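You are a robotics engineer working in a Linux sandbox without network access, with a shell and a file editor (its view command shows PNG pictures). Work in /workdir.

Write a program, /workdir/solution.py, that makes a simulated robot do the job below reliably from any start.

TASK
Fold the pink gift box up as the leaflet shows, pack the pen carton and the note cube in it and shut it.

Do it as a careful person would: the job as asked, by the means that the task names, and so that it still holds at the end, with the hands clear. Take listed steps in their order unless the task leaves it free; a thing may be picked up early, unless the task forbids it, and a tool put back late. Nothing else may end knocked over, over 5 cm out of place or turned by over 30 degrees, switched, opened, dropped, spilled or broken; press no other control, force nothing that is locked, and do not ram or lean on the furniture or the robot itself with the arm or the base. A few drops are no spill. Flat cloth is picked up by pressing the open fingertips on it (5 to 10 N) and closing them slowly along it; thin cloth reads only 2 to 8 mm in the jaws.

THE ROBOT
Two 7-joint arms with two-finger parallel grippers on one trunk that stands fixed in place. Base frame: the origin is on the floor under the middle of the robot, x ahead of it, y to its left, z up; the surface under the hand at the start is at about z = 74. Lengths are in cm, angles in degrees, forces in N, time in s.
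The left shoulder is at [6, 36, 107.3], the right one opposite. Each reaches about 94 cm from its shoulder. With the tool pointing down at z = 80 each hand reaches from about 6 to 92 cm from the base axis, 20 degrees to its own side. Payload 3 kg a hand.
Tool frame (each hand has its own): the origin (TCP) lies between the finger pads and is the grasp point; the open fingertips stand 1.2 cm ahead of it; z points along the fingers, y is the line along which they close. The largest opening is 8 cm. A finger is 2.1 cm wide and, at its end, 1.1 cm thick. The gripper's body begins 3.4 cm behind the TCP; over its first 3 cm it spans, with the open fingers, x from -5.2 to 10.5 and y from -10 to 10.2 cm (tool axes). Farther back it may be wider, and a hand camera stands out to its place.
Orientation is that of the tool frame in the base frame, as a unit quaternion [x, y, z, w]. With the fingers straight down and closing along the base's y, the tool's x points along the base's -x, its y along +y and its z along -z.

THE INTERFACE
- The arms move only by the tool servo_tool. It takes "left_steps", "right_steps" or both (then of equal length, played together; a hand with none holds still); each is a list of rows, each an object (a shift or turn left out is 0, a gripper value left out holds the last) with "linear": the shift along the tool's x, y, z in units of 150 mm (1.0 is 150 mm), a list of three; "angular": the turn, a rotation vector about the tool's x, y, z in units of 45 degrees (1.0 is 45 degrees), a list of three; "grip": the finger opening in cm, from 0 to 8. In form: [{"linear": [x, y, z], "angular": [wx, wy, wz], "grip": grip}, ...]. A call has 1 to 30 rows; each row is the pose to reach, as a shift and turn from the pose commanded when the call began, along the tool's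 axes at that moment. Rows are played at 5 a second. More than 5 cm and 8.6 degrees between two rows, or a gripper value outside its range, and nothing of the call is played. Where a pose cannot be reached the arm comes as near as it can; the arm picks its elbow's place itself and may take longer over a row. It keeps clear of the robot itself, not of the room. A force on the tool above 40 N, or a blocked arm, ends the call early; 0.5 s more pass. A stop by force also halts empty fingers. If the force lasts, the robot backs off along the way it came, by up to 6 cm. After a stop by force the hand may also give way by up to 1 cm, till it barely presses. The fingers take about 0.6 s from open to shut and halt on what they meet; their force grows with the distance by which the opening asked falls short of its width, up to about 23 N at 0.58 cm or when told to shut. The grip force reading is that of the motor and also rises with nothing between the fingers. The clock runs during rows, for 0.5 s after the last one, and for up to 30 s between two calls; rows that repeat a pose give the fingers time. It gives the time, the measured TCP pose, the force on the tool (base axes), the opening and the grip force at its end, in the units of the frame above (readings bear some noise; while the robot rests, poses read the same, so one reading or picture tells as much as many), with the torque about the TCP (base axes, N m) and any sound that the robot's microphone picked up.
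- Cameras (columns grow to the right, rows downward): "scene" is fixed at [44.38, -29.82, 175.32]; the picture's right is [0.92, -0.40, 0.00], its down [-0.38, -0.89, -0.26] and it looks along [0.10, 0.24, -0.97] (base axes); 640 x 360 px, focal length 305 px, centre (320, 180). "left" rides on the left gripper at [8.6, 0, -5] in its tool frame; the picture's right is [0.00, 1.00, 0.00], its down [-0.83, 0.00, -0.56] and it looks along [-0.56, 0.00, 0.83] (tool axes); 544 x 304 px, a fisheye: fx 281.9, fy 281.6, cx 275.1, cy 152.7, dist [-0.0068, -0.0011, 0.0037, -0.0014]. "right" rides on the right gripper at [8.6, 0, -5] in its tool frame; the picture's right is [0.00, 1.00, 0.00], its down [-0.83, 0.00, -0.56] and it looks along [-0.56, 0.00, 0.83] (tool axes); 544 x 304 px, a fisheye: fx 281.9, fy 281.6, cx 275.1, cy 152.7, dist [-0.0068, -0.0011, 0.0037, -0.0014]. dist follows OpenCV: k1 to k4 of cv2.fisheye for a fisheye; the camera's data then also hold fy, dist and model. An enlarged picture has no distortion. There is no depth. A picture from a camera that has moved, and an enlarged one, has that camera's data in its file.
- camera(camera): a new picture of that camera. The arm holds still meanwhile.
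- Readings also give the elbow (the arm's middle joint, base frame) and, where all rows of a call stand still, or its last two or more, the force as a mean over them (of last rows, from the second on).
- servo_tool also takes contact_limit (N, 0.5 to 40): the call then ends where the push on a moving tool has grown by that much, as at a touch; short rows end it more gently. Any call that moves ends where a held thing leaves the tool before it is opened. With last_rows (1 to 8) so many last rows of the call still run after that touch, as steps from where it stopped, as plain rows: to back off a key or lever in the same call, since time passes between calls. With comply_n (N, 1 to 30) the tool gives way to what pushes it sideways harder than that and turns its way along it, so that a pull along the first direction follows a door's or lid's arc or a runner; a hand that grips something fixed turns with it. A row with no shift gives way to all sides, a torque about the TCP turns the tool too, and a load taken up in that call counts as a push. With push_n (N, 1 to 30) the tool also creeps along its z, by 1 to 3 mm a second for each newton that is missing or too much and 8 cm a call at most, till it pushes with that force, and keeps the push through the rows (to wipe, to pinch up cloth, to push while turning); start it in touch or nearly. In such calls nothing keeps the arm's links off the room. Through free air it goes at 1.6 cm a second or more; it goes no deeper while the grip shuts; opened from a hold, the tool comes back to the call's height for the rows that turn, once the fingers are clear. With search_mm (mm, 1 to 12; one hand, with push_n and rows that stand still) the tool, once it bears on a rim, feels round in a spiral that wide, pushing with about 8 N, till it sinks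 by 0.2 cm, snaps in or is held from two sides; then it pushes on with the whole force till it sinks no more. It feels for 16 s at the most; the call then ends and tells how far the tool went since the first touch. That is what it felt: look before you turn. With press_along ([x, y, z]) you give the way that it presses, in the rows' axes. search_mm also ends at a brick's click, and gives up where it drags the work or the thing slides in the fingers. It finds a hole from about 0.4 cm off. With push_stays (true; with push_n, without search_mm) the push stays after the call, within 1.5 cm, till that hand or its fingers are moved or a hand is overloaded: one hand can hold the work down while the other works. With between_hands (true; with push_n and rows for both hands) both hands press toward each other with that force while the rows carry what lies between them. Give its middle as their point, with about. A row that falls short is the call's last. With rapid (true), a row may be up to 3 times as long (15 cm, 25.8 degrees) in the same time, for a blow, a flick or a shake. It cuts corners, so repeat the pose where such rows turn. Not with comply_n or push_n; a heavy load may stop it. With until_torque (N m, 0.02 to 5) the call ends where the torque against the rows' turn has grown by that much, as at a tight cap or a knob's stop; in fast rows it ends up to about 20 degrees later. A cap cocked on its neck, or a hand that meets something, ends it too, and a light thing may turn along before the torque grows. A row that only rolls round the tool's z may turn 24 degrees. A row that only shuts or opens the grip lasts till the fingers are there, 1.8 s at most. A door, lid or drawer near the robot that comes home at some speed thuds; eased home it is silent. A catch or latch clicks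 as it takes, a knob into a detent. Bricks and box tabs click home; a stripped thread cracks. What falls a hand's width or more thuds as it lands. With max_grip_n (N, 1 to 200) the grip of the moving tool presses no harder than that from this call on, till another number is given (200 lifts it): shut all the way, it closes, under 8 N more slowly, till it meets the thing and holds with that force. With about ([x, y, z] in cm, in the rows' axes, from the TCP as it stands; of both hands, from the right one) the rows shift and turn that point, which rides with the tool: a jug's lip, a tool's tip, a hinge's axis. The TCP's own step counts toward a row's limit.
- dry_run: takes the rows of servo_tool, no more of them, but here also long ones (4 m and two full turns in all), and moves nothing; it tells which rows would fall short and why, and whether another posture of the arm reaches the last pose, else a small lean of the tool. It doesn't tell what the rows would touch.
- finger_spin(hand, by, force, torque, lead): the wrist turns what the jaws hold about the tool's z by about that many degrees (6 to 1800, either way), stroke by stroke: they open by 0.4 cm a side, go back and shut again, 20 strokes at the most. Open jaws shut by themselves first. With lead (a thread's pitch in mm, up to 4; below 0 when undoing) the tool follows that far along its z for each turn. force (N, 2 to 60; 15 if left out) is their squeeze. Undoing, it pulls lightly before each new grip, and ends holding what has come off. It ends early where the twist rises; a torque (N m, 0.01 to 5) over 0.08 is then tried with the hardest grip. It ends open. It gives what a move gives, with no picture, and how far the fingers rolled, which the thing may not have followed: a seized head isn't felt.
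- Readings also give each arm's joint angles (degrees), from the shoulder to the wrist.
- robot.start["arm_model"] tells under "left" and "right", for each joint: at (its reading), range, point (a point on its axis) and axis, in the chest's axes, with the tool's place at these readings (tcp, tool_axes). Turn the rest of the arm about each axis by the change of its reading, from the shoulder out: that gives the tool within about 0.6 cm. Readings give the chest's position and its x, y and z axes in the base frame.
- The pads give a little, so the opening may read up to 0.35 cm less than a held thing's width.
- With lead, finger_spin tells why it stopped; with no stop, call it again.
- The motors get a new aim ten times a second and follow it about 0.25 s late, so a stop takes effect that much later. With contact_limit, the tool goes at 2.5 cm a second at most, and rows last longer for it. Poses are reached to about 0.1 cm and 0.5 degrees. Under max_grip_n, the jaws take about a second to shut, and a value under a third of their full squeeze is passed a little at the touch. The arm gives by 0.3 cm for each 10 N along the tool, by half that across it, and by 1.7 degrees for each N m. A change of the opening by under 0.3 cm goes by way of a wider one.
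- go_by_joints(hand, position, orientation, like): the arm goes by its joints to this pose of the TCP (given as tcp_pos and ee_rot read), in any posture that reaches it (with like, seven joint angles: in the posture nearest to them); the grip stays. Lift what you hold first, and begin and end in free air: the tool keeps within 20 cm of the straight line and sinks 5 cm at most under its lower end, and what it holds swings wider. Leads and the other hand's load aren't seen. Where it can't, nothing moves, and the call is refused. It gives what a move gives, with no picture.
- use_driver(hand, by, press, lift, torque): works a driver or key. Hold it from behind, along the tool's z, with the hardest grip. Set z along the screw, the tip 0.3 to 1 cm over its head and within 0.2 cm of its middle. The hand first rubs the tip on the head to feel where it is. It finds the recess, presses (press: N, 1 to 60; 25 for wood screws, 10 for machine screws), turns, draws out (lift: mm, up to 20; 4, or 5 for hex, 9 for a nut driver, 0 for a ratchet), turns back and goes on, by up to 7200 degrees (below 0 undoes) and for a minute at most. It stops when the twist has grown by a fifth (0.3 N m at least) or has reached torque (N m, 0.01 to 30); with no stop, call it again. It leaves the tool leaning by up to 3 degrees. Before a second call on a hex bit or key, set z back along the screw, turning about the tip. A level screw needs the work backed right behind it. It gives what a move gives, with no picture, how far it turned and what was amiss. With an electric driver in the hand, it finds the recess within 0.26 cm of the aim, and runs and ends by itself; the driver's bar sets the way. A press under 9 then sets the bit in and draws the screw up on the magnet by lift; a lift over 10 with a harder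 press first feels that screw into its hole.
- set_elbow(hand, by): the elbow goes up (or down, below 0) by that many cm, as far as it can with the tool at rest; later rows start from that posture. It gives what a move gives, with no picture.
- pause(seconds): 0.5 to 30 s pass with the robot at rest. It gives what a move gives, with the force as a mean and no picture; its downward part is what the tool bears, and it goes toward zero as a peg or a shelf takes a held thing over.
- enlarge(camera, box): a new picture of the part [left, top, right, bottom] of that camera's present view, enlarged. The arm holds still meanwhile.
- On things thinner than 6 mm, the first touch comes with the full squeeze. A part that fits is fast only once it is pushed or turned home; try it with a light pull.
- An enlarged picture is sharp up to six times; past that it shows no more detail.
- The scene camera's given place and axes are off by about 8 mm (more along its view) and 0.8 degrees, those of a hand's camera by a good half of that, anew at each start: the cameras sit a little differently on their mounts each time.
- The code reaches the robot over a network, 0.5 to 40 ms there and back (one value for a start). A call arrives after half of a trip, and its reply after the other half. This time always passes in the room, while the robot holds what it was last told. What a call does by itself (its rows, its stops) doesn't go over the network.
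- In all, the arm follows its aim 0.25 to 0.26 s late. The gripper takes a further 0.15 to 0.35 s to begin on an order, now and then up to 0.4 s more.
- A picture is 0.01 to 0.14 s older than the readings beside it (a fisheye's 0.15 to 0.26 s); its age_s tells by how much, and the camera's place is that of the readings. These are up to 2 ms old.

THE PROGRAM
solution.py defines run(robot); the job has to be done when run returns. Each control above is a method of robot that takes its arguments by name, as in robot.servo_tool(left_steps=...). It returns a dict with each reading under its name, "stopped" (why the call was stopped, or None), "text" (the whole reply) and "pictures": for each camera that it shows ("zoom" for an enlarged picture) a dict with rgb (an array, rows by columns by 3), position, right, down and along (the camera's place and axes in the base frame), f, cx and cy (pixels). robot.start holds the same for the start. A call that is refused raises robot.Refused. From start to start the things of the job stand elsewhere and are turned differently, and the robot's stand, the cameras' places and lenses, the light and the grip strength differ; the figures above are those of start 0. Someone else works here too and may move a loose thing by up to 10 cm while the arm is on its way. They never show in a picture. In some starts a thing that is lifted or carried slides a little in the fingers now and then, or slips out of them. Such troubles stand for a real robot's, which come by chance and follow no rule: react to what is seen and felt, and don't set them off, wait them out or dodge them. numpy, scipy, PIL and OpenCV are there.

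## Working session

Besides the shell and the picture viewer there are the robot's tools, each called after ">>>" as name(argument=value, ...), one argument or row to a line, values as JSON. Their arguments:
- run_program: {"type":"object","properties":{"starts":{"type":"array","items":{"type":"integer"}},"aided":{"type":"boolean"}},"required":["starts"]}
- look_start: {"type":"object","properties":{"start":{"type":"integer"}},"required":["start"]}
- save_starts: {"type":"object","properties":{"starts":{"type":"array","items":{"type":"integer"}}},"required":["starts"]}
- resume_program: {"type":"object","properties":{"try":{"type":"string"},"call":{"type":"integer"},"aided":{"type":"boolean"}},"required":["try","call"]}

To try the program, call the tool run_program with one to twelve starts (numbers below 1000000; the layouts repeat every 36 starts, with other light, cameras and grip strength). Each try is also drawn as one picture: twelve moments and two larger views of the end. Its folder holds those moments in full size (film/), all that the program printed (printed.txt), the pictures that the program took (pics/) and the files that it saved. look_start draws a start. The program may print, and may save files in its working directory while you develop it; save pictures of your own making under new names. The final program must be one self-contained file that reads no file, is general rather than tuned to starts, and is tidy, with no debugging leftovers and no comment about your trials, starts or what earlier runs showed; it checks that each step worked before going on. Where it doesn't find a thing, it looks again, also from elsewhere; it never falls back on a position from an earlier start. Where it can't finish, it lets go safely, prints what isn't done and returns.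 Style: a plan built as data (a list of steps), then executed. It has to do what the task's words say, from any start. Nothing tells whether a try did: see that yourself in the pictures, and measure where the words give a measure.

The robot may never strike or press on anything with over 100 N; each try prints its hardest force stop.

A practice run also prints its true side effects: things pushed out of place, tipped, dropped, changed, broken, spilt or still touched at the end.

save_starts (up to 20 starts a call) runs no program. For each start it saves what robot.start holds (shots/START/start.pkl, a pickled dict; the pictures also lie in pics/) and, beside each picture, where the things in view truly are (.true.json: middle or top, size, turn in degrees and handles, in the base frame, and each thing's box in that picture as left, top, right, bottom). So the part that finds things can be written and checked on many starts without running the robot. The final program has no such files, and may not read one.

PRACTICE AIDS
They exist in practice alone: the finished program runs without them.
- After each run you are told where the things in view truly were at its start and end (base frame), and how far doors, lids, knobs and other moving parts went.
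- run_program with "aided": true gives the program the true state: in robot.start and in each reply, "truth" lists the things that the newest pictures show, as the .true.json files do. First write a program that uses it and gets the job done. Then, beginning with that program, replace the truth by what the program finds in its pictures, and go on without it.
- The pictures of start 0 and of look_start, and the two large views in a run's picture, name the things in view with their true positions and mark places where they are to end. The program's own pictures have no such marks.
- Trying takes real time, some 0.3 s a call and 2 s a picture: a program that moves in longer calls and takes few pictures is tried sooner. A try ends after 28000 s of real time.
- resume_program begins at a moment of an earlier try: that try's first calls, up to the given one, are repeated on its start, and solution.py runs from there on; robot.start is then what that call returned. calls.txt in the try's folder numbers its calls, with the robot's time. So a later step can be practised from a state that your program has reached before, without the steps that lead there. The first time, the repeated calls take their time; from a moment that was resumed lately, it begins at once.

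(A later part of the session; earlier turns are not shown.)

```bash
cd /workdir; cat src/c_arms.py src/d_job.py
```

```text
# ---------------------------------------------------------------- moving

Way = namedtuple("Way", "tip turn grip", defaults=(None, None, None))
Way.__doc__ = "A place for the fingertips, an orientation and an opening; what is left out stays."
STILL = Way()
TIP = np.array([0, 0, 1.2])
DOWN = Rotation.from_quat([0, 1, 0, 0])
SHOULDER = {LEFT: np.array([6.0, 36.0]), RIGHT: np.array([6.0, -36.0])}
EASY_REACH, HAND_LENGTH = 76.5, 22.0
EASY_POSTURE = [10, 10, 0, 125, 0, 40, 10]
ELBOW_OUT = [-45, 35, 75, 148, -50, 35, -25]
WRIST_OVER = [-30, 45, 65, 152, -128, 52, 45]
UPPER_ARM, FOREARM = 2, 4
FULL_GRIP = 200


def hand_axes(fingers, camera):
    """The orientation with the fingers along one direction and the camera on the side of the other."""
    z = np.array(fingers, float) / np.linalg.norm(fingers)
    y = np.cross(z, camera) / np.linalg.norm(np.cross(z, camera))
    return Rotation.from_matrix(np.stack([np.cross(y, z), y, z], 1))


def upright(u, v):
    return hand_axes((0, 0, -1), (u, v, 0))


def from_side(side, pitch):
    c, s = cos_sin(pitch)
    return hand_axes((-side * c, 0, -s), (0, 0, 1))


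def from_front(pitch):
    c, s = cos_sin(pitch)
    return hand_axes((0, c, -s), (0, 1, 0))


def along_wall(side, angle, lean=0.0):
    """Jaws astride a front wall that stands at this angle, with the camera out to one side."""
    c, s = cos_sin(angle)
    return hand_axes((0, c, -s), (side, 0, 0)) * about("y", -lean)


FACING = upright(0, -1)


def tilt_and_roll(side, turn):
    """An orientation as a tilt from straight down and a roll that lies within the wrist's range."""
    fingers = turn.apply([0, 0, 1])
    axis = np.cross([0, 0, -1], fingers)
    tilt = axis / (np.linalg.norm(axis) + 1e-12) * np.degrees(np.arctan2(np.linalg.norm(axis), -fingers[2]))
    camera = (Rotation.from_rotvec(-tilt, degrees=True) * turn).apply([1, 0, 0])
    return np.array([*tilt[:2], wrapped(np.degrees(np.arctan2(-side * camera[1], -camera[0])) - 55) + 55])


def orientation(side, values):
    return Rotation.from_rotvec([*values[:2], 0], degrees=True) * about("z", side * values[2]) * DOWN


def reaching(side, point):
    """The tilt that keeps the wrist within easy reach while the fingertips are at this point."""
    out = np.asarray(point)[:2] - SHOULDER[side]
    angle = np.arcsin(np.clip((np.linalg.norm(out) - EASY_REACH) / HAND_LENGTH, 0, 0.6))
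    return Rotation.from_rotvec(np.array([out[1], -out[0], 0]) / np.linalg.norm(out) * angle)


def corner_drop(turn, opening=0.0):
    """How far the fingertips' lowest corner lies below their middle."""
    return abs(turn.as_matrix()[2]) @ (1.05, opening / 2 + 1.1, 0)


class Arms:
    """Turns paths of Ways into rows, and keeps track of what each hand was last told."""

    def __init__(self, robot):
        self.robot, self.reading, self.clicks = robot, robot.start, 0
        self.aim = {side: self.pose(side) for side in SIDES}

    def pose(self, side):
        turn = Rotation.from_quat(self.reading[NAME[side] + "_ee_rot"])
        return Way(np.array(self.reading[NAME[side] + "_tcp_pos"]) + turn.apply(TIP), turn)

    def gap(self, side):
        return self.reading[NAME[side] + "_finger_gap"]

    def holds(self, side):
        return self.gap(side) > 0.12 and self.reading[NAME[side] + "_gripper_force"] > 5

    def force(self, side):
        return np.array(self.reading[NAME[side] + "_contact_force"])

    def shifted(self, side, shift, grip=None):
        return Way(self.aim[side].tip + shift, None, grip)

    def rows(self, side, path, speed):
        tip, turn, _ = self.aim[side]
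        rows = []
        for way in path:
            next_tip, next_turn = (tip if way.tip is None else way.tip), (turn if way.turn is None else way.turn)
            start, end = tilt_and_roll(side, turn), tilt_and_roll(side, next_turn)
            swing = np.linalg.norm(end[:2] - start[:2]) * 0.4 + np.linalg.norm(end - start)
            count = max(1, int(np.ceil(max(np.linalg.norm(next_tip - tip) / speed, swing / 8.4) - 1e-6)))
            rows += [Way(tip + (next_tip - tip) * part, orientation(side, start + (end - start) * part), way.grip)
                     for part in np.arange(1, count + 1) / count]
            tip, turn = next_tip, next_turn
        return rows

    def steps(self, side, rows):
        tip, turn, _ = self.aim[side]
        steps = []
        for row in rows:
            shift = row.tip - row.turn.apply(TIP) - tip + turn.apply(TIP)
            steps.append({"linear": (turn.inv().apply(shift) / 15).tolist(),
                          "angular": ((turn.inv() * row.turn).as_rotvec(degrees=True) / 45).tolist()})
            if row.grip is not None:
                steps[-1]["grip"] = float(np.clip(row.grip, 0, 8))
        return steps

    def together(self, paths, speed=4.5, dodges=3, **options):
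        """Play a path for each hand, at most speed cm a row. Tells whether the paths were played to their end.

        Where the wrists would meet, an empty hand leans outward about its fingertips and goes on.
        """
        rows = {side: self.rows(side, path, speed) for side, path in paths.items()}
        count = max(map(len, rows.values()))
        rows = {side: own + own[-1:] * (count - len(own)) for side, own in rows.items()}
        for first in range(0, count, 30):
            chunk = {side: own[first:first + 30] for side, own in rows.items()}
            self.reading = self.robot.servo_tool(
                **{NAME[side] + "_steps": self.steps(side, own) for side, own in chunk.items()}, **options)
            self.clicks += "heard: click" in self.reading["text"]
            stop = self.reading["stopped"] or ""
            short = "short by" in self.reading["text"] or "as far as the arm can" in self.reading["text"]
            self.aim.update({side: self.pose(side) if stop or short else own[-1] for side, own in chunk.items()})
            crowded = re.search(r"(left|right) hand out of reach.*row (\d+): the arm would meet the other", self.reading["text"])
            side = crowded and (LEFT if crowded[1] == "left" else RIGHT)
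            if crowded and dodges and not self.holds(side):
                rest = {hand: own[first + int(crowded[2]) - 1:] for hand, own in rows.items()}
                rest[side] = [row._replace(turn=about("x", 6 * side) * row.turn) for row in rest[side]]
                return self.together(rest, speed, dodges - 1, **options)
            if short:
                raise OutOfReach("a pose is out of the arm's reach")
            if stop and "as much as was asked" not in stop and "left the tool" not in stop:
                raise Blocked("the hand was blocked")
            if stop:
                return False
        return True

    def move(self, side, *path, speed=4.5, **options):
        return self.together({side: list(path)}, speed, **options)

    def settle(self, paths, speed=4.5):
        """Play paths that end in free air, and go on from where the hands then truly are."""
        self.together({side: [*path, STILL, STILL] for side, path in paths.items()}, speed)
        for side in paths:
            self.aim[side] = Way(self.pose(side).tip, self.aim[side].turn)

    def stage(self, side, *path, speed=4.5):
        self.settle({side: path}, speed)

    def grip(self, side, opening):
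        """Open or shut the jaws and give the opening that they reach."""
        if not self.move(side, *[Way(grip=opening)] * 3):
            self.move(side, *[Way(grip=opening)] * 3)
        return self.gap(side)

    def wait(self, seconds):
        self.reading = self.robot.pause(seconds=seconds)

    def twist(self, side, joint):
        return abs(self.reading[NAME[side] + "_joint angles"][joint])

    def swing(self, side, way, posture):
        """Go through free air to a pose, in the posture nearest to these joint angles if that can be had."""
        try:
            self.reading = self.robot.go_by_joints(hand=NAME[side], position=(way.tip - way.turn.apply(TIP)).tolist(),
                                                   orientation=way.turn.as_quat().tolist(), like=posture)
            self.aim[side] = self.pose(side)
        except self.robot.Refused:
            self.stage(side, way)

    def ease(self, side):
        """Give the arm its usual posture again if elbow or wrist have wandered."""
        if max(self.twist(side, UPPER_ARM), self.twist(side, FOREARM)) > 24:
            self.swing(side, self.aim[side], EASY_POSTURE)


# ---------------------------------------------------------------- what is known of the scene

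ROOM = Place(0.0, 0.0, SQUARE)
GRASP_DEPTH = 0.95
HAND_OUTLINES = [dense([(-x0, -y, 0), (x1, -y, 0), (x1, y, 0), (-x0, y, 0)], 3)
                 for x0, x1, y in ((2.5, 2.5, 10.3), (5.5, 11, 2), (5, 5, 5))]


class Job:
    def __init__(self, robot):
        self.robot, self.arms = robot, Arms(robot)
        self.mounts = {LEFT: np.zeros(6), RIGHT: np.zeros(6), "scene": np.zeros(6)}
        self.box, self.folds, self.anchor = None, {}, None
        self.items = {}
        self.table = self.furniture = self.front = None
        self.edge_place = self.flat_place = self.work_place = None

    def at(self, u, v, z, turn=None, grip=None, frame=None):
        """A Way given in the box frame."""
        frame = frame or self.box
        return Way(frame.point((u, v, z)), turn and about("z", frame.yaw) * turn, grip)

    def look(self, camera):
        name = NAME.get(camera, camera)
        return View(self.robot.camera(camera=name)["pictures"][name], self.mounts[camera])

    def look_with_both(self):
        return [self.look(side) for side in SIDES]

    def overview(self, x, y, height, spread, outward):
        """Pictures from both hands, held high on either side of a spot."""
        self.arms.settle({side: [self.at(side * spread - y, x, height, upright(side, 0) if outward else FACING, 8, ROOM)]
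                          for side in SIDES})
        return self.look_with_both()

    def locate_blank(self, views):
        place, _, share = fit_box(self.box, {}, {}, views)
        if share < 0.6:
            score, place = search_blank(views + [self.look("scene")])
            place, _, share = fit_box(place, {}, {}, views)
        require(share > 0.5, "the flat box is not in sight")
        self.box = place


def first_gap(line, coordinates):
    """The coordinate at which a line of map cells first leaves the table."""
    return coordinates[np.argmin(np.append(line[:-1], False))]


def survey(job):
    """Find the blank, the two things and the free part of the table, and calibrate the hand cameras."""
    views = [View(job.robot.start["pictures"][NAME.get(camera, camera)], mount) for camera, mount in job.mounts.items()]
    for x, y in ((38, 0), (50, 12), (50, -12)):
        first = job.overview(x, y, 36, 24, outward=False)
        views += first + [job.look("scene")]
        score, job.box = search_blank(views)
        if score > 0.6:
            break
    require(score > 0.6, "the flat box is not in sight")
    x, y, _ = job.box.point((0, 4, 0))
    second = job.overview(min(x, 62), np.clip(y, -10, 15), 28, 23, outward=True)
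    third = job.overview(min(x - 2, 62), np.clip(y, -10, 15), 16, 16, outward=False)
    views += second + third
    job.box = search_blank(second)[1]
    job.box, share = calibrate(job.box, first + second + third, job.mounts)
    require(share > 0.6, "the flat box does not match its pattern")

    blank = footprint(box_faces(job.box, {}, (0, 0, 200))) > 0
    job.table = table_top(views, blank)
    row, column = np.searchsorted(MAP_X, x), np.searchsorted(MAP_Y, y)
    own = table_top(second, blank)
    front = np.median([first_gap(own[row::-1, c], MAP_X[row::-1]) for c in range(column - 50, column + 50)]) + CELL / 2
    rows = np.flatnonzero((MAP_X > front + 8) & (MAP_X < front + 32))
    left = np.median([first_gap(job.table[r, column:], MAP_Y[column:]) for r in rows])
    right = np.percentile([first_gap(job.table[r, column::-1], MAP_Y[column::-1]) for r in rows], 70)
    middle = min(max(0.0, right + 51), left - 36)
    back = np.percentile([first_gap(job.table[row:, c], MAP_X[row:]) for c in np.flatnonzero(abs(MAP_Y - middle) < 14)], 30)
    job.furniture = ~job.table & (MAP[..., 0] > front + 6) & (MAP[..., 1] < left - 4)
    job.furniture = ndimage.binary_opening(job.furniture, np.ones((5, 5)))
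    job.front, job.edge_place = front, Place(np.clip(38.5, front + 8.4, front + 9.6), middle, SQUARE)
    job.flat_place = Place(max(front + 6, min(47.0, back - 36)), middle, SQUARE)
    job.work_place = Place(max(front + 7.5, min(55.0, back - 29)), middle, SQUARE)
    for item in ITEMS:
        job.items[item] = find_item(job, item, views)


# ---------------------------------------------------------------- the pen carton and the note cube

def find_item(job, item, views):
    """Search these pictures for the item; failing that, look again from other places."""
    for x, y in ((None, None), (45, -item.hand * 12), (62, -item.hand * 12), (50, item.hand * 8)):
        if x is not None:
            views = job.overview(x, y, 36, 24, outward=False) + [job.look("scene")]
        score, place = search_item(item, views, job.table)
        if score > 0.5:
            return place
    raise Failed(f"the {item.name} is not in sight")


def grasp_turn(job, item, place, roll, lean):
    """Of the ways to straddle the item, the one clear of the furniture and nearest to the given roll."""
    furniture = ndimage.binary_dilation(job.furniture, iterations=4)

    def cost(heading):
        own = tilt_and_roll(item.hand, upright(*cos_sin(heading)))[2]
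        body = footprint([Place(place.x, place.y, heading).point(outline) for outline in HAND_OUTLINES])
        return abs(own - roll) + 1000 * (not -80 < own < 200) + 3 * (furniture & (body > 0)).sum()

    heading = min(place.yaw + np.arange(0, 360, item.period), key=cost)
    return upright(*cos_sin(heading)) * about("y", -lean)


def needed_lean(job, item, place, roll):
    """How far the hand must lean about its closing line to reach the item."""
    turn = grasp_turn(job, item, place, roll, 0)
    out = np.array([place.x, place.y]) - SHOULDER[item.hand]
    share = -turn.apply([1, 0, 0])[:2] @ out / np.linalg.norm(out)
    lacking = max(0.0, np.linalg.norm(out) - EASY_REACH) / HAND_LENGTH
    return np.sign(share) * np.degrees(np.arcsin(min(0.55, lacking / max(abs(share), 0.3))))


def holding(job, item):
    return abs(job.arms.gap(item.hand) - item.size[1] + 0.1) < 0.45


def hover_over(job, item, roll, lean):
    """Bring the open hand over the item, following it if it has been moved."""
    arms, side = job.arms, item.hand
    for _ in range(5):
        place = job.items[item]
        tilt = max(lean, needed_lean(job, item, place, roll), key=abs)
        turn = grasp_turn(job, item, place, roll, tilt)
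        above = Way(place.point((0, 0, 1)) - 12 * turn.apply([0, 0, 1]), turn, 8)
        arms.stage(side, Way(np.append(above.tip[:2], max(above.tip[2], arms.aim[side].tip[2])), turn, 8), above)
        view = job.look(side)
        score, seen = search_item(item, [view], job.table)
        seen, share = fit_item(item, seen, [view])
        if score < 0.5 or share < 0.4:
            job.items[item] = find_item(job, item, [view, job.look("scene")])
            continue
        job.items[item] = seen
        if seen.distance(place) < 2.5 and abs(wrapped(seen.yaw - place.yaw, item.period)) < 15:
            return about("z", wrapped(seen.yaw - place.yaw, item.period)) * turn, tilt
    raise Failed(f"the {item.name} cannot be made out")


def pick_up(job, item, roll, lean=0.0, off_middle=0.0):
    """Grasp the item, this far from its middle on the camera's side, and lift it a little. Gives the hand's lean."""
    arms, side = job.arms, item.hand
    for _ in range(4):
        turn, tilt = hover_over(job, item, roll, lean)
        spot = job.items[item].point((0, 0, 0)) + off_middle * turn.apply([1, 0, 0]) * (1, 1, 0)
        arms.move(side, Way(spot + (0, 0, 4.5), turn))
        if arms.move(side, Way(spot + (0, 0, item.size[2] - GRASP_DEPTH)), speed=1.5, contact_limit=8):
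            arms.grip(side, 0)
            if holding(job, item) and arms.move(side, Way(spot + (0, 0, 4.5)), speed=2) and holding(job, item):
                return tilt
        arms.grip(side, 8)
        arms.move(side, arms.shifted(side, (0, 0, 10)))
    raise Failed(f"the {item.name} cannot be picked up")


def free_spot(job, item, taken):
    """Where the item can wait, off the taken cells: where it lies, or else the nearest such place."""
    now, work = job.items[item], job.work_place
    room = ndimage.distance_transform_edt(~job.furniture) * CELL
    handy = (room > 7.5) & (item.hand * (work.y - MAP[..., 1]) > 22)
    handy &= np.linalg.norm(MAP - SHOULDER[item.hand], axis=-1) < EASY_REACH
    outline = block_faces(item.size)[0]
    cell = np.searchsorted(MAP_X, now.x), np.searchsorted(MAP_Y, now.y)
    if handy[cell] and room[cell] > 11 and not (taken & (footprint([now.point(outline)]) > 0)).any():
        return now
    barred = ndimage.binary_dilation(taken, iterations=2) | ~ndimage.binary_erosion(job.table, iterations=2)
    spots = []
    for yaw in (0, 90):
        shape = footprint([Place(0, 0, yaw).point(outline)], (-8, -8), (33, 33))
        free = handy & (cv2.dilate(barred.astype(np.uint8), shape) == 0)
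        spots += [(np.hypot(x - now.x, y - now.y) + 0.15 * x + 8 * max(0, 12 - own), Place(x, y, yaw))
                  for (x, y), own in zip(MAP[free], room[free])]
    require(spots, f"there is no room for the {item.name}")
    return min(spots)[1]


def taken_cells(job):
    """The cells that the blank and the low-reaching hands will pass over."""
    route = blank_route(job)
    faces = [face for place in route[:-4:3] + route[-4:] for face in box_faces(place, {}, (0, 0, 200))]
    aside, behind = abs(MAP[..., 1] - job.work_place.y), MAP[..., 0] - job.work_place.x
    lanes = (aside < 35.5) & (behind < 12) | (aside < 25) & (behind < 16)
    return ndimage.binary_dilation(footprint(faces) > 0, iterations=7) | lanes


def set_aside(job, item):
    """Move the item out of the way of the folding, unless it already is."""
    arms, side = job.arms, item.hand
    for _ in range(4):
        spot = free_spot(job, item, taken_cells(job))
        if spot is job.items[item]:
            return
        lean = pick_up(job, item, 20)
        turn = grasp_turn(job, item, spot, tilt_and_roll(side, arms.aim[side].turn)[2], lean)
        if arms.move(side, Way(spot.point((0, 0, 4)), turn), speed=3) and holding(job, item):
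            arms.move(side, Way(spot.point((0, 0, item.size[2] - GRASP_DEPTH + 0.05))), speed=1, contact_limit=6)
        arms.grip(side, 8)
        arms.stage(side, arms.shifted(side, (0, 0, 14)))
        view = job.look(side)
        job.items[item] = fit_item(item, find_item(job, item, [view]), [view])[0]
        if job.items[item].distance(spot) < 1.2:
            return
    raise Failed(f"the {item.name} cannot be set aside")


# ---------------------------------------------------------------- bringing the blank to the table's edge

BLANK_MIDDLE = (0, 5, 0)
FINGER, SKIM = 1.3, 0.13
PUSH_POINTS = [((-17.8, 5.55), (0, -1)), ((18.5, -5.45), (0, 1)), ((8.2, 24.8), (-1, 0)),
               ((-14.87, -8.6), (1, 0)), ((11.3, -11.1), (0, 1)), ((13.25, 18.5), (-1, 0))]
PIVOTS = [(u, v, 0) for u in (-7, -3.5, 0, 3.5, 7) for v in (-3, 0.5, 4, 8.5, 14)]
Turn = namedtuple("Turn", "side pivot finger push places")


def turned(place, pivot, angle):
    yaw = place.yaw + angle
    return Place(*(place.point(pivot) - Place(0, 0, yaw).point(pivot))[:2], yaw)


def plan_turn(job, box):
    """The best stroke for turning the blank toward square: one hand is the pivot, the other pushes an edge round.

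    A fingertip that grazes the table jams when it moves away from its shoulder, so the stroke ends before it would.
    PUSH_POINTS holds points of the outline with the way to push there, for a turn to the left.
    """
    needed = wrapped(SQUARE - box.yaw)
    side = LEFT if needed > 0 else RIGHT
    goal, turns = job.edge_place.point(BLANK_MIDDLE), []
    leeway = max(2.0, abs(box.point(BLANK_MIDDLE)[1] - goal[1]))
    for (point, push), pivot in product(PUSH_POINTS, PIVOTS):
        point, push = (np.array([-side * u, v, 0]) for u, v in (point, push))
        finger, pin, places = point - FINGER * push, box.point(pivot), []
        if -side * np.cross(point - pivot, push)[2] < 14 or pin[0] < job.front + 3:
            continue
        for angle in sweep(0, needed, 2):
            place = turned(box, pivot, angle)
            arm, out = place.point(finger) - pin, place.point(finger)[:2] - SHOULDER[side]
            away = side * (arm[1] * out[0] - arm[0] * out[1]) / np.linalg.norm(arm) / np.linalg.norm(out)
            if away > -0.15 or np.linalg.norm(out) > EASY_REACH + 4 or -side * arm[1] < 17:
                break
            places.append(place)
            off = place.point(BLANK_MIDDLE) - goal
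            cost = 12 * max(0, 1.5 - off[0]) + 8 * max(0, off[0] - 9, abs(off[1]) - leeway) + np.linalg.norm(off) - abs(angle)
            if abs(angle) >= min(10, abs(needed)):
                turns.append((cost - 15 * (angle == needed), Turn(side, pivot, finger, push, places[:])))
    require(turns, "the flat box cannot be turned from where it lies")
    return min(turns, key=lambda entry: entry[0])[1]


def askew(box):
    return abs(wrapped(box.yaw - SQUARE)) > 7


def pull_goal(job, box):
    """Where a pull can take the square blank: to the edge, and toward the middle as far as the fingertips slide."""
    slant = 2 * max(0.0, box.x - job.edge_place.x)
    return job.edge_place._replace(y=box.y + np.clip(job.edge_place.y - box.y, -slant, slant))


def blank_route(job):
    """The places that the blank will pass on its way to the edge and from there to the working place."""
    places = [job.box]
    while askew(places[-1]):
        places += plan_turn(job, places[-1]).places
    return places + [pull_goal(job, places[-1]), job.flat_place, job.work_place]


def fingertip(side, point, height):
    """Shut fingers whose lowest corner is at this height over a point of the table."""
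    turn = reaching(side, point) * about("z", SQUARE) * upright(side, 0)
    return Way(np.array([*point[:2], TABLE + height + corner_drop(turn)]), turn, 0)


def set_fingertips_down(job, points):
    """Lower both hands till they hover at these points, unless a last look shows that the blank has been moved."""
    arms, before = job.arms, job.box
    arms.settle({side: [fingertip(side, points[side], 12)] for side in SIDES})
    for side in SIDES:
        arms.ease(side)
    job.locate_blank(job.look_with_both())
    if not job.box.same_as(before):
        return False
    arms.settle({side: [fingertip(side, points[side], 1.2)] for side in SIDES})
    arms.settle({side: [fingertip(side, points[side], 0.55)] for side in SIDES}, 0.3)
    return True


def skim(job, paths):
    """Lead fingertips through these points, clear of the table but below the card's top, trimming their height often."""
    arms, count = job.arms, len(next(iter(paths.values())))
    cuts = [0, 1, 2, *range(4, count, 4), count]
    for first, last in zip(cuts, cuts[1:]):
        ways = {side: [fingertip(side, point, SKIM) for point in path[first:last]] for side, path in paths.items()}
        if not arms.together(ways, 0.45, contact_limit=15):
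            return
        for side in paths:
            high = arms.pose(side).tip[2] - arms.aim[side].tip[2]
            if high > 0.08 and arms.force(side)[2] > 3:
                return
            arms.aim[side].tip[2] += 0.8 * high


def line(start, end, step=0.8):
    return np.linspace(start, end, max(3, len(sweep(0, np.linalg.norm(np.subtract(end, start)), step))))


def turn_blank(job):
    side, pivot, finger, push, places = plan_turn(job, job.box)
    start, pin = job.box.point(finger - 1.4 * push), job.box.point(pivot)
    if set_fingertips_down(job, {side: start, -side: pin}):
        job.arms.move(-side, fingertip(-side, pin, CARD - 0.2), speed=0.2)
        job.box = places[-1]
        skim(job, {side: [*line(start, places[0].point(finger)), *(place.point(finger) for place in places[1:])]})


def pull_blank(job):
    """Draw the blank forward with a fingertip behind each side flap, which also squares it."""
    goal = pull_goal(job, job.box)
    x = max(job.box.point((side * 17.5, 8.2, 0))[0] for side in SIDES)
    y = job.box.point((0, x - job.box.x, 0))[1]
    starts = {side: (x, y - side * 17.5) for side in SIDES}
    if set_fingertips_down(job, starts):
        job.box = goal
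        paths = [line(starts[side], goal.point((side * 17.5, 6.65, 0))[:2]) for side in SIDES]
        count = max(map(len, paths))
        skim(job, {side: np.linspace(path[0], path[-1], count) for side, path in zip(SIDES, paths)})


def push_blank_back(job):
    """Push on the front wall's edge, from beyond the table, when too much of the blank hangs over."""
    arms, goal = job.arms, job.box._replace(x=job.edge_place.x)
    arms.stage(RIGHT, job.at(14, -10, 13, upright(0.5, 1), 6), job.at(0, -13, 4, upright(0, 1)))
    arms.move(RIGHT, job.at(0, -13, -0.5), job.at(0, -12.45, -0.5, frame=goal), STILL, speed=0.6)
    arms.move(RIGHT, job.at(0, -13, 1, frame=goal), job.at(0, -13, 10, frame=goal), job.at(14, -8, 13, upright(0.5, 1)))
    job.box = goal


def slide_to_edge(job):
    """Turn the blank square and slide it till its front wall hangs over the table's edge."""
    arms = job.arms
    for _ in range(14):
        if askew(job.box):
            stroke = turn_blank
        elif job.box.x > min(job.edge_place.x + 0.8, job.front + 10):
            stroke = pull_blank
        elif job.box.x < min(job.edge_place.x - 0.6, max(job.front + 6, 37)):
            stroke = push_blank_back
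        else:
            return
        with suppress(Blocked):
            stroke(job)
        arms.settle({side: [arms.shifted(side, (0, 0, max(0, TABLE + 12 - arms.aim[side].tip[2]))),
                            fingertip(side, job.box.point(BLANK_MIDDLE) - (0, side * 19, 0), 14)] for side in SIDES})
        job.locate_blank(job.look_with_both())
    raise Failed("the flat box cannot be slid to the table's edge")
```

```bash
cd /workdir; cat src/e_fold.py
```

```text
# ---------------------------------------------------------------- helpers for folding

def stand_by(job, *sides):
    """Bring hands that are clear of the box to their waiting places beside it."""
    job.arms.settle({side: [job.at(side * 27, -5, 24, FACING, 8)] for side in sides})
    for side in sides:
        job.arms.ease(side)


def measure(job, sides, doubts=(), otherwise=()):
    """Update the box's place, and the creases in doubt, from these hands' pictures. Tells whether it had stayed put.

    otherwise lists crease angles that the box may have in place of the expected ones.
    """
    before, views = job.box, [job.look(side) for side in sides]

    def best_fit(*places):
        fits = [fit_box(place, {**job.folds, **folds}, dict(doubts), views) for place in places for folds in ({}, *otherwise)]
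        return max(fits, key=lambda fit: fit[2])

    fit = best_fit(before)
    if fit[2] < 0.55 and not job.anchor:
        fit = best_fit(before, search_box(before, job.folds, views + [job.look("scene")]))
    require(fit[2] > 0.3, "the box is not where and as it should be")
    job.box, job.folds, _ = fit
    return job.box.same_as(before)


def press(job, side, u, v, turn, opening):
    """Pin the card to the table with both fingertips."""
    arms = job.arms
    touching = CARD + corner_drop(turn, opening)
    arms.stage(side, job.at(u, v, 4, turn, opening), job.at(u, v, touching + 1))
    for depth in (0.7, 0.9, 1.1):
        arms.move(side, job.at(u, v, touching - depth), STILL, speed=0.4)
        if arms.force(side)[2] > 12:
            return
    raise Failed("the fingertips found nothing to press on")


class Anchor:
    """A hand that holds the box by its front wall, with the fingertips this far from the middle and from the crease."""

    def __init__(self, job, side, u, lean, out=2.4):
        self.job, self.side, self.u, self.lean, self.out = job, side, u, lean, out
        self.frame = job.box

    def way(self, angle, tilt=0.0, lift=0.0, out=None, grip=None):
        """The hand on the wall at this angle, with the floor tilted up about its back crease."""
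        (c, s), (wall_c, wall_s), out = cos_sin(tilt), cos_sin(tilt + angle), out or self.out
        return self.job.at(self.side * self.u, HALF_DEPTH * (1 - 2 * c) - out * wall_c,
                           CARD / 2 + lift + 2 * HALF_DEPTH * s + out * wall_s,
                           along_wall(self.side, tilt + angle, self.lean), grip, self.frame)

    def take(self, angle):
        """Straddle the wall and grip it, after a last look with the other hand from close by."""
        arms = self.job.arms
        for _ in range(4):
            self.frame = self.job.box
            arms.stage(self.side, self.way(angle, out=7.8, grip=4))
            if not measure(self.job, [-self.side]):
                continue
            self.frame = self.job.box
            arms.move(self.side, self.way(angle), speed=1.5, contact_limit=15)
            arms.grip(self.side, 0)
            if self.holds():
                self.job.anchor = self
                return
            self.let_go(angle)
        raise Failed("the front wall cannot be gripped")

    def holds(self):
        return 0.12 < self.job.arms.gap(self.side) < 0.5

    def bend(self, start, end, lift=-0.3):
        self.job.arms.move(self.side, *(self.way(angle, lift=lift) for angle in sweep(start, end, 6)), STILL)

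    def carry(self, angle, place):
        self.job.arms.move(self.side, self.way(angle, lift=0.1))
        self.job.box = self.frame = place
        self.job.arms.move(self.side, self.way(angle, lift=0.1), STILL, speed=1.2)

    def let_go(self, angle, opening=4):
        self.job.arms.move(self.side, self.way(angle))
        self.job.arms.grip(self.side, opening)
        self.job.arms.move(self.side, self.way(angle, out=8), speed=2)
        self.job.anchor = None


# ---------------------------------------------------------------- front and back wall

def under_front_wall(job, angle, pitch):
    """Fingertips that push the front wall from outside while it stands at this angle.

    They draw back a little as the wall rises, so that its edge slides down them and cannot wedge.
    """
    (c, s), (pitch_c, pitch_s) = cos_sin(angle), cos_sin(pitch)
    along, outward, depth = np.array([-c, s]), np.array([-s, -c]), np.interp(angle, (0, 35, 50), (1.75, 1.15, 1.3))
    edge = (-HALF_DEPTH, CARD / 2) + WALL * along + CARD / 2 * outward
    tip = edge + depth * (np.array([pitch_c, -pitch_s]) if angle < pitch else -along) - 1.05 * np.array([pitch_s, pitch_c])
    return job.at(0, *tip, from_front(pitch))


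def swing_front_wall_up(job, side, pitch):
    arms, below = job.arms, under_front_wall(job, 0, pitch)
    below = below._replace(tip=below.tip - (0, 0, 0.8))
    arms.stage(side, below._replace(tip=below.tip - 4 * below.turn.apply([0, 0, 1])), below, speed=2)
    rising = [under_front_wall(job, angle, np.interp(angle, (0, 30, 100), (pitch, 45, 35))) for angle in sweep(0, 100, 5)]
    if arms.move(side, *rising[:9], speed=0.3, contact_limit=13):
        arms.move(side, *rising[9:], STILL, STILL, *rising[:9:-2], speed=2)
    arms.move(side, job.at(0, -13, 4, from_front(48)), speed=2)


def lift_front_wall(job):
    """Pin the floor and lift the overhanging front wall. Near the robot's body the lifting hand has to be steeper."""
    arms, side = job.arms, LEFT if job.box.y > 9 else RIGHT
    pitch = np.interp(job.box.x, (35.5, 37.3, 40.5), (62, 57, 45))
    pinning = upright(0, 1) * about("y", -20)
    arms.settle({-side: [job.at(-side * 26, 10, 14, upright(-side, 0), 6)],
                 side: [job.at(side * 9, 3, 14, upright(0, 1), 3), job.at(0, -7, 11), job.at(0, -14, 4, from_front(pitch))]})
    arms.move(-side, job.at(-side * 12, 10, 12, upright(0, 1)), job.at(0, 2, 6, pinning))
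    with suppress(Blocked):
        press(job, -side, 0, 0.5, pinning, 6)
        if measure(job, [side]):
            swing_front_wall_up(job, side, pitch)
    arms.move(-side, arms.shifted(-side, (0, 0, 1.5)), job.at(-side * 12, 5, 10, upright(0, 1)),
              job.at(-side * 25, 6, 18, upright(-side, 0), 8))
    arms.settle({side: [arms.shifted(side, (-1, 0, 6)), job.at(side * 3, -6, 14, upright(0, 1)), job.at(side * 10, 3, 16),
                        job.at(side * 20, 4, 18, upright(side, 0), 8)], -side: []})


def break_front_crease(job):
    for _ in range(3):
        lift_front_wall(job)
        job.folds["front"] = 48
        measure(job, SIDES, {"front": 10}, [{"front": 5}, {"front": 25}])
        if job.folds["front"] > 37:
            return
        slide_to_edge(job)
    raise Failed("the front wall does not come up")


def carry_blank_in(job):
    """Take the raised front wall and carry the blank onto the table."""
    arms, anchor = job.arms, Anchor(job, RIGHT, 7.5, 11)
    angle = max(job.folds["front"], np.interp(job.box.x, (36, 39), (58, 50)))
    arms.swing(RIGHT, job.at(9, -11, 15, along_wall(RIGHT, angle, anchor.lean)), WRIST_OVER)
    anchor.take(angle)
    anchor.bend(angle, 62, lift=0.1)
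    anchor.carry(62, job.flat_place)
    job.folds["front"] = 62


def break_back_crease(job):
    """Pin the back wall and swing the floor up by the front wall, so that the lid no longer lies flat."""
    arms, anchor = job.arms, job.anchor
    pinning = about("y", -16) * upright(0, 1) * about("y", -15)
    arms.move(LEFT, job.at(-14, 8, 11, upright(-1, 1), 0), job.at(-8, 9, 6, pinning))
    press(job, LEFT, -8, 9, pinning, 0)

    def swing(start, end):
        return [anchor.way(62 - 0.18 * tilt, tilt, lift=0.15) for tilt in sweep(start, end, 5)]

    with suppress(OutOfReach):
        arms.move(RIGHT, *swing(0, 60), *[STILL] * 3)
    arms.move(RIGHT, *swing(50, 25))
    arms.move(LEFT, arms.shifted(LEFT, (0, 0, 2)), speed=1)
    arms.move(LEFT, job.at(-10, 8, 16, upright(-1, 1), 8), job.at(-18, 0, 20, upright(-1, 0)))
    arms.stage(RIGHT, *swing(25, 0))
    job.folds["back"] = 21
    measure(job, [LEFT], {"back": 8})
    require(job.folds["back"] > 13, "the back wall has not come up")


def on_front_edge(job, angle, above=0.0):
    c, s = cos_sin(angle)
    return job.at(-7.5, -HALF_DEPTH - WALL * c - 0.45, WALL * s - 0.15 * c + above, upright(-1, 0), 0)


def set_front_wall(job):
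    """Press the front wall far over and hold it, so that it springs back to about upright."""
    arms, anchor = job.arms, job.anchor
    anchor.bend(62, 120, lift=0.15)
    arms.stage(LEFT, on_front_edge(job, 120, 5), on_front_edge(job, 120, 1))
    arms.move(LEFT, on_front_edge(job, 120), STILL, speed=0.4)
    anchor.let_go(120, opening=2.5)
    pinning = along_wall(RIGHT, 90, 12)
    arms.move(RIGHT, job.at(18.5, 0, 10, pinning, 7), speed=2)
    arms.move(LEFT, *(on_front_edge(job, angle) for angle in sweep(120, 143, 4)), STILL)
    press(job, RIGHT, 18.5, 1, pinning, 7)
    arms.wait(14)
    arms.move(LEFT, *(on_front_edge(job, angle) for angle in sweep(143, 84, 6)), on_front_edge(job, 84, 5))
    job.folds["front"] = 82


def behind_flap(job, angle, gap=0.0):
    """Fingertips behind the far edge of the blank while back wall and lid stand at this angle."""
    c, s = cos_sin(angle)
    length = np.interp(angle, (80, 100), (21.85, 20.25))
    way = job.at(-3, HALF_DEPTH + length * c + 1.2 + gap, 20.25 * s + np.interp(angle, (45, 55), (-1.05, 0.15)), FACING, 0)
    return way._replace(turn=reaching(LEFT, way.tip) * way.turn)


def set_back_wall(job):
    """Push lid and back wall far over and hold them, while the other hand still pins the blank."""
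    arms = job.arms
    start = behind_flap(job, job.folds["back"] - 3, gap=1.2)
    arms.move(LEFT, job.at(-10, 10, 18, upright(-1, -1)), start._replace(tip=start.tip + (0, 0, 9)))
    arms.stage(LEFT, start)
    arms.move(LEFT, *(behind_flap(job, angle) for angle in (*sweep(job.folds["back"] - 3, 130, 5), *sweep(133, 148, 3))))
    arms.wait(12)
    arms.move(LEFT, *(behind_flap(job, angle) for angle in sweep(145, 70, 5)), job.at(-3, 17, 25), job.at(-27, 14, 25))
    arms.move(RIGHT, arms.shifted(RIGHT, (0, 0, 3)), job.at(24, -4, 16, upright(1, 0)))
    job.folds["back"] = 76
    stand_by(job, LEFT, RIGHT)
    measure(job, SIDES, {"front": 8, "back": 8, "lid": 5})
    require(job.folds["front"] > 68 and job.folds["back"] > 66, "front and back wall do not stand")
    job.folds["front"] = 82


def hold_box(job, side, u, lean, out):
    """Take the front wall with this hand, stand it upright and bring the box square to its working place."""
    anchor = Anchor(job, side, u, lean, out)
    angle = job.folds["front"]
    job.arms.move(side, job.at(side * 22, -8, 20, upright(side, 0), 4))
    job.arms.swing(side, job.at(side * u, -9, 13, along_wall(side, angle, lean)), ELBOW_OUT)
    anchor.take(angle)
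    anchor.bend(angle, 88, lift=0.1)
    anchor.carry(88, job.work_place)
    anchor.bend(88, 88)
    job.folds["front"] = 88
    measure(job, [-side], {"back": 4})


def release_box(job):
    anchor, side = job.anchor, job.anchor.side
    anchor.let_go(88)
    job.arms.move(side, job.at(side * anchor.u, -13, 14, upright(side, 0)), job.at(side * 22, -12, 20))
    measure_afresh(job)


def measure_afresh(job):
    """With both hands back at their waiting places, see where the box now is."""
    stand_by(job, LEFT, RIGHT)
    measure(job, SIDES, {"back": 3, "lid": 8})


# ---------------------------------------------------------------- the sides

def at_ear(job, side, end, angle, wall, opening):
    """One finger outside an ear that stands at this angle. end is -1 for the front ear, 1 for the back ear."""
    (wall_c, wall_s), (c, s) = cos_sin(wall), cos_sin(angle)
    along, inward = np.array([0, end * wall_c, wall_s]), np.array([0, -end * wall_s, wall_c])
    out = np.array([side, 0, 0])
    u, v, z = (side * 9.49, end * HALF_DEPTH, CARD / 2) + 1.7 * along + (3.7 * c + 0.15 * s) * out + (3.7 * s - 0.15 * c) * inward
    return job.at(u + side * 0.6, v - end * opening / 2, max(1.7, z - 0.7), from_side(side, 35), opening)


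def fold_ears(job, side):
    """Turn the front ear and the back ear in, first one by one and then both together."""
    arms, back = job.arms, job.folds["back"]

    def outside(way, out, up=0.0):
        return way._replace(tip=job.box.point(job.box.local(way.tip) + (side * out, 0, up)))

    start = at_ear(job, side, -1, -25, 88, 3)
    arms.move(side, job.at(side * 27, -7, 18, from_side(side, 60), 3), outside(start, 6, 8))
    arms.stage(side, outside(start, 4))
    arms.move(side, start, *(at_ear(job, side, -1, angle, 88, 3) for angle in sweep(-20, 70, 10)), *[STILL] * 4)
    start = at_ear(job, side, 1, -25, back, 7)
    arms.move(side, job.at(side * 17, -1, 2), job.at(side * 17, 1, 2, grip=7), outside(start, 4), start, speed=3)
    arms.move(side, *(at_ear(job, side, 1, angle, back, np.interp(angle, (0, 50), (7, 2))) for angle in sweep(-20, 80, 10)),
              *[STILL] * 3)
    arms.move(side, job.at(side * 16.5, 1, 2), job.at(side * 16.5, 0.2, 2, grip=8), *[STILL] * 3, speed=3)
    deepest = 8.7 if back < 82 else 9.6
    arms.move(side, *(job.at(side * u, 0.2, 1.8, grip=np.interp(u, (10.3, 13), (5.4, 8))) for u in sweep(14, deepest, 0.7)), STILL)
    arms.wait(4)
    arms.move(side, job.at(side * 16, 0, 2.5, grip=4.4), job.at(side * 25, -3.6, 4, from_side(side, 45), 0), speed=2)
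    job.folds.update({("front ear", side): 60, ("back ear", side): 55})


def press_ears_home(job, side):
    """Bend both ears much further, for a side whose walls can no longer give way to the rising side wall."""
    arms, turn = job.arms, from_front(75) * about("z", 180)
    arms.move(side, job.at(side * 28, -3, 12, from_side(side, 70)), job.at(side * 26, -2, 12, turn))
    for v, z, deepest, leaving in ((-2.6, 2.4, 9.8, (15, 2.6)), (1.9, 3.0, 7.0, (7.4, 7))):
        arms.stage(side, job.at(side * 15, v, z))
        arms.move(side, job.at(side * 11, v, z), speed=2)
        with suppress(OutOfReach):
            arms.move(side, job.at(side * deepest, v, z), speed=0.4, contact_limit=7)
        arms.wait(4)
        arms.move(side, job.at(side * leaving[0], v, leaving[1]), speed=1)
    arms.move(side, job.at(side * 26, -2, 12), job.at(side * 28, -3, 12, from_side(side, 70)),
              job.at(side * 25, -3.6, 4, from_side(side, 45)))
    job.folds.update({("front ear", side): 75, ("back ear", side): 75})


def under_side_wall(job, side, angle):
    """Fingertips that push the end of the side flap from outside while it stands at this angle."""
    (c, s), half = cos_sin(angle), np.sqrt(0.5)
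    along = np.array([c, s])
    edge = (HALF_WIDTH, CARD / 2) + 11.6 * along + CARD / 2 * np.array([s, -c])
    u, z = edge - 1.5 * (np.array([half, half]) if angle < 45 else along) + 1.05 * np.array([half, -half])
    return job.at(side * u, -3.3, max(z, 1.1), from_side(side, 45))


def raise_side(job, side, wall):
    """Tip the box to get a finger under the side flap, set the box down and swing the flap up.

    wall is the angle at which the front wall is held meanwhile.
    """
    arms, anchor = job.arms, job.anchor
    anchor.bend(88, wall, lift=0)
    tipping = [anchor.way(wall - min(4, 85 - wall) * tilt / 20, tilt) for tilt in sweep(0, 20, 5)]
    arms.move(-side, *tipping)
    arms.stage(side, job.at(side * 24.5, -3.5, 4), job.at(side * 24, -3.5, 1.1), speed=2)
    arms.move(side, job.at(side * 21.1, -3.5, 1.1), speed=1)
    arms.move(-side, *tipping[::-1], anchor.way(wall, lift=-0.25), STILL)
    arms.move(side, *(under_side_wall(job, side, angle) for angle in sweep(16, 88, 4)), *[STILL] * 3,
              *(under_side_wall(job, side, angle) for angle in sweep(80, 40, 10)), job.at(side * 24, -3, 9))
    job.folds["outer", side] = 37
    measure(job, [side], {("outer", side): 8}, [{("outer", side): angle} for angle in (0, 18)])
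    require(job.folds["outer", side] > 25, "the side wall has not come up")


def over_side(job, side, pad, z, opening=4.6):
    """Jaws across the side wall, with the inner finger's pad at this distance from the middle."""
    return job.at(side * (pad + opening / 2), -1, z, FACING, opening)


def fold_inner_wall(job, side, wall):
    """Bring the side flap upright with the inner finger and bend its upper half over into the box."""
    arms = job.arms
    rising = [over_side(job, side, HALF_WIDTH + 1.25 + 11.5 * c, 11.5 * s - 1.15) for c, s in map(cos_sin, sweep(25, 85, 5))]
    arms.move(side, job.at(side * 28, -2, 12, from_side(side, 75), 4.6))
    arms.stage(side, job.at(side * 27, -1, 11, FACING))
    arms.move(side, *rising)
    job.anchor.bend(wall, 88)
    arms.move(side, *(over_side(job, side, *spot) for spot in ((10.85, 10.3), (9.3, 10), (7.9, 9.1), (7, 7.8), (6.7, 6.8))),
              speed=0.6)


def steady_lid(job, side):
    """Let go of the front wall and push lid and back wall upright, so that the back ear lies low."""
    arms = job.arms
    job.anchor.let_go(88)
    turn = upright(side, 0) * about("y", -10)
    arms.move(side, job.at(side * 14, -8, 14, turn, 0), job.at(side * 14, -4, 26), job.at(side * 10, 18, 26))
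    arms.stage(side, job.at(side * 6.5, 18, 18))
    arms.move(side, job.at(side * 6.5, 12, 19.5), job.at(side * 6.5, 6.6, 20), STILL, speed=1)


def lock_side(job, side):
    """Push the inner wall down and pinch the double wall low, till its tabs click into the floor."""
    arms = job.arms
    down = [over_side(job, side, *spot) for spot in ((6.4, 5.6), (6.3, 4.8), (6.3, 4), (6.4, 2.6))]
    require(arms.move(side, *down, speed=0.4, contact_limit=15), "the inner wall does not go down")
    arms.move(side, *(over_side(job, side, 10.5 - opening, 2.6, opening) for opening in (4, 3.5, 3, 3, 3)))
    clicks = arms.clicks
    for squeeze in (5, 3, 8, 4):
        arms.move(side, over_side(job, side, 7.4, 1.5, 3), speed=0.4)
        arms.move(side, *[job.at(side * 9.3, -1, 1.5, grip=0)] * 10, max_grip_n=FULL_GRIP)
        arms.move(side, *[Way(grip=0)] * 3, job.at(side * 9.4, -1, 0.95), STILL, speed=0.15, max_grip_n=squeeze)
        arms.move(side, *[Way(grip=3)] * 5, max_grip_n=FULL_GRIP)
        if arms.clicks > clicks:
            break
    require(arms.clicks > clicks, "the tabs do not click home")
    arms.move(side, job.at(side * 9.4, -1, 8), job.at(side * 24, -5, 14), speed=2)
    stand_by(job, side)
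    job.folds.update({(name, side): angle for name, angle in
                      (("front ear", 89), ("back ear", 89), ("outer", 90), ("rim", 80), ("inner", 100))})
    job.folds.update(front=87, back=87, lid=4)
    measure(job, [side], {"back": 3})


def leave_lid(job, side):
    job.arms.move(side, job.at(side * 6.5, 11, 20), job.at(side * 6.5, 11, 26), job.at(side * 27, 4, 26), speed=3)
```

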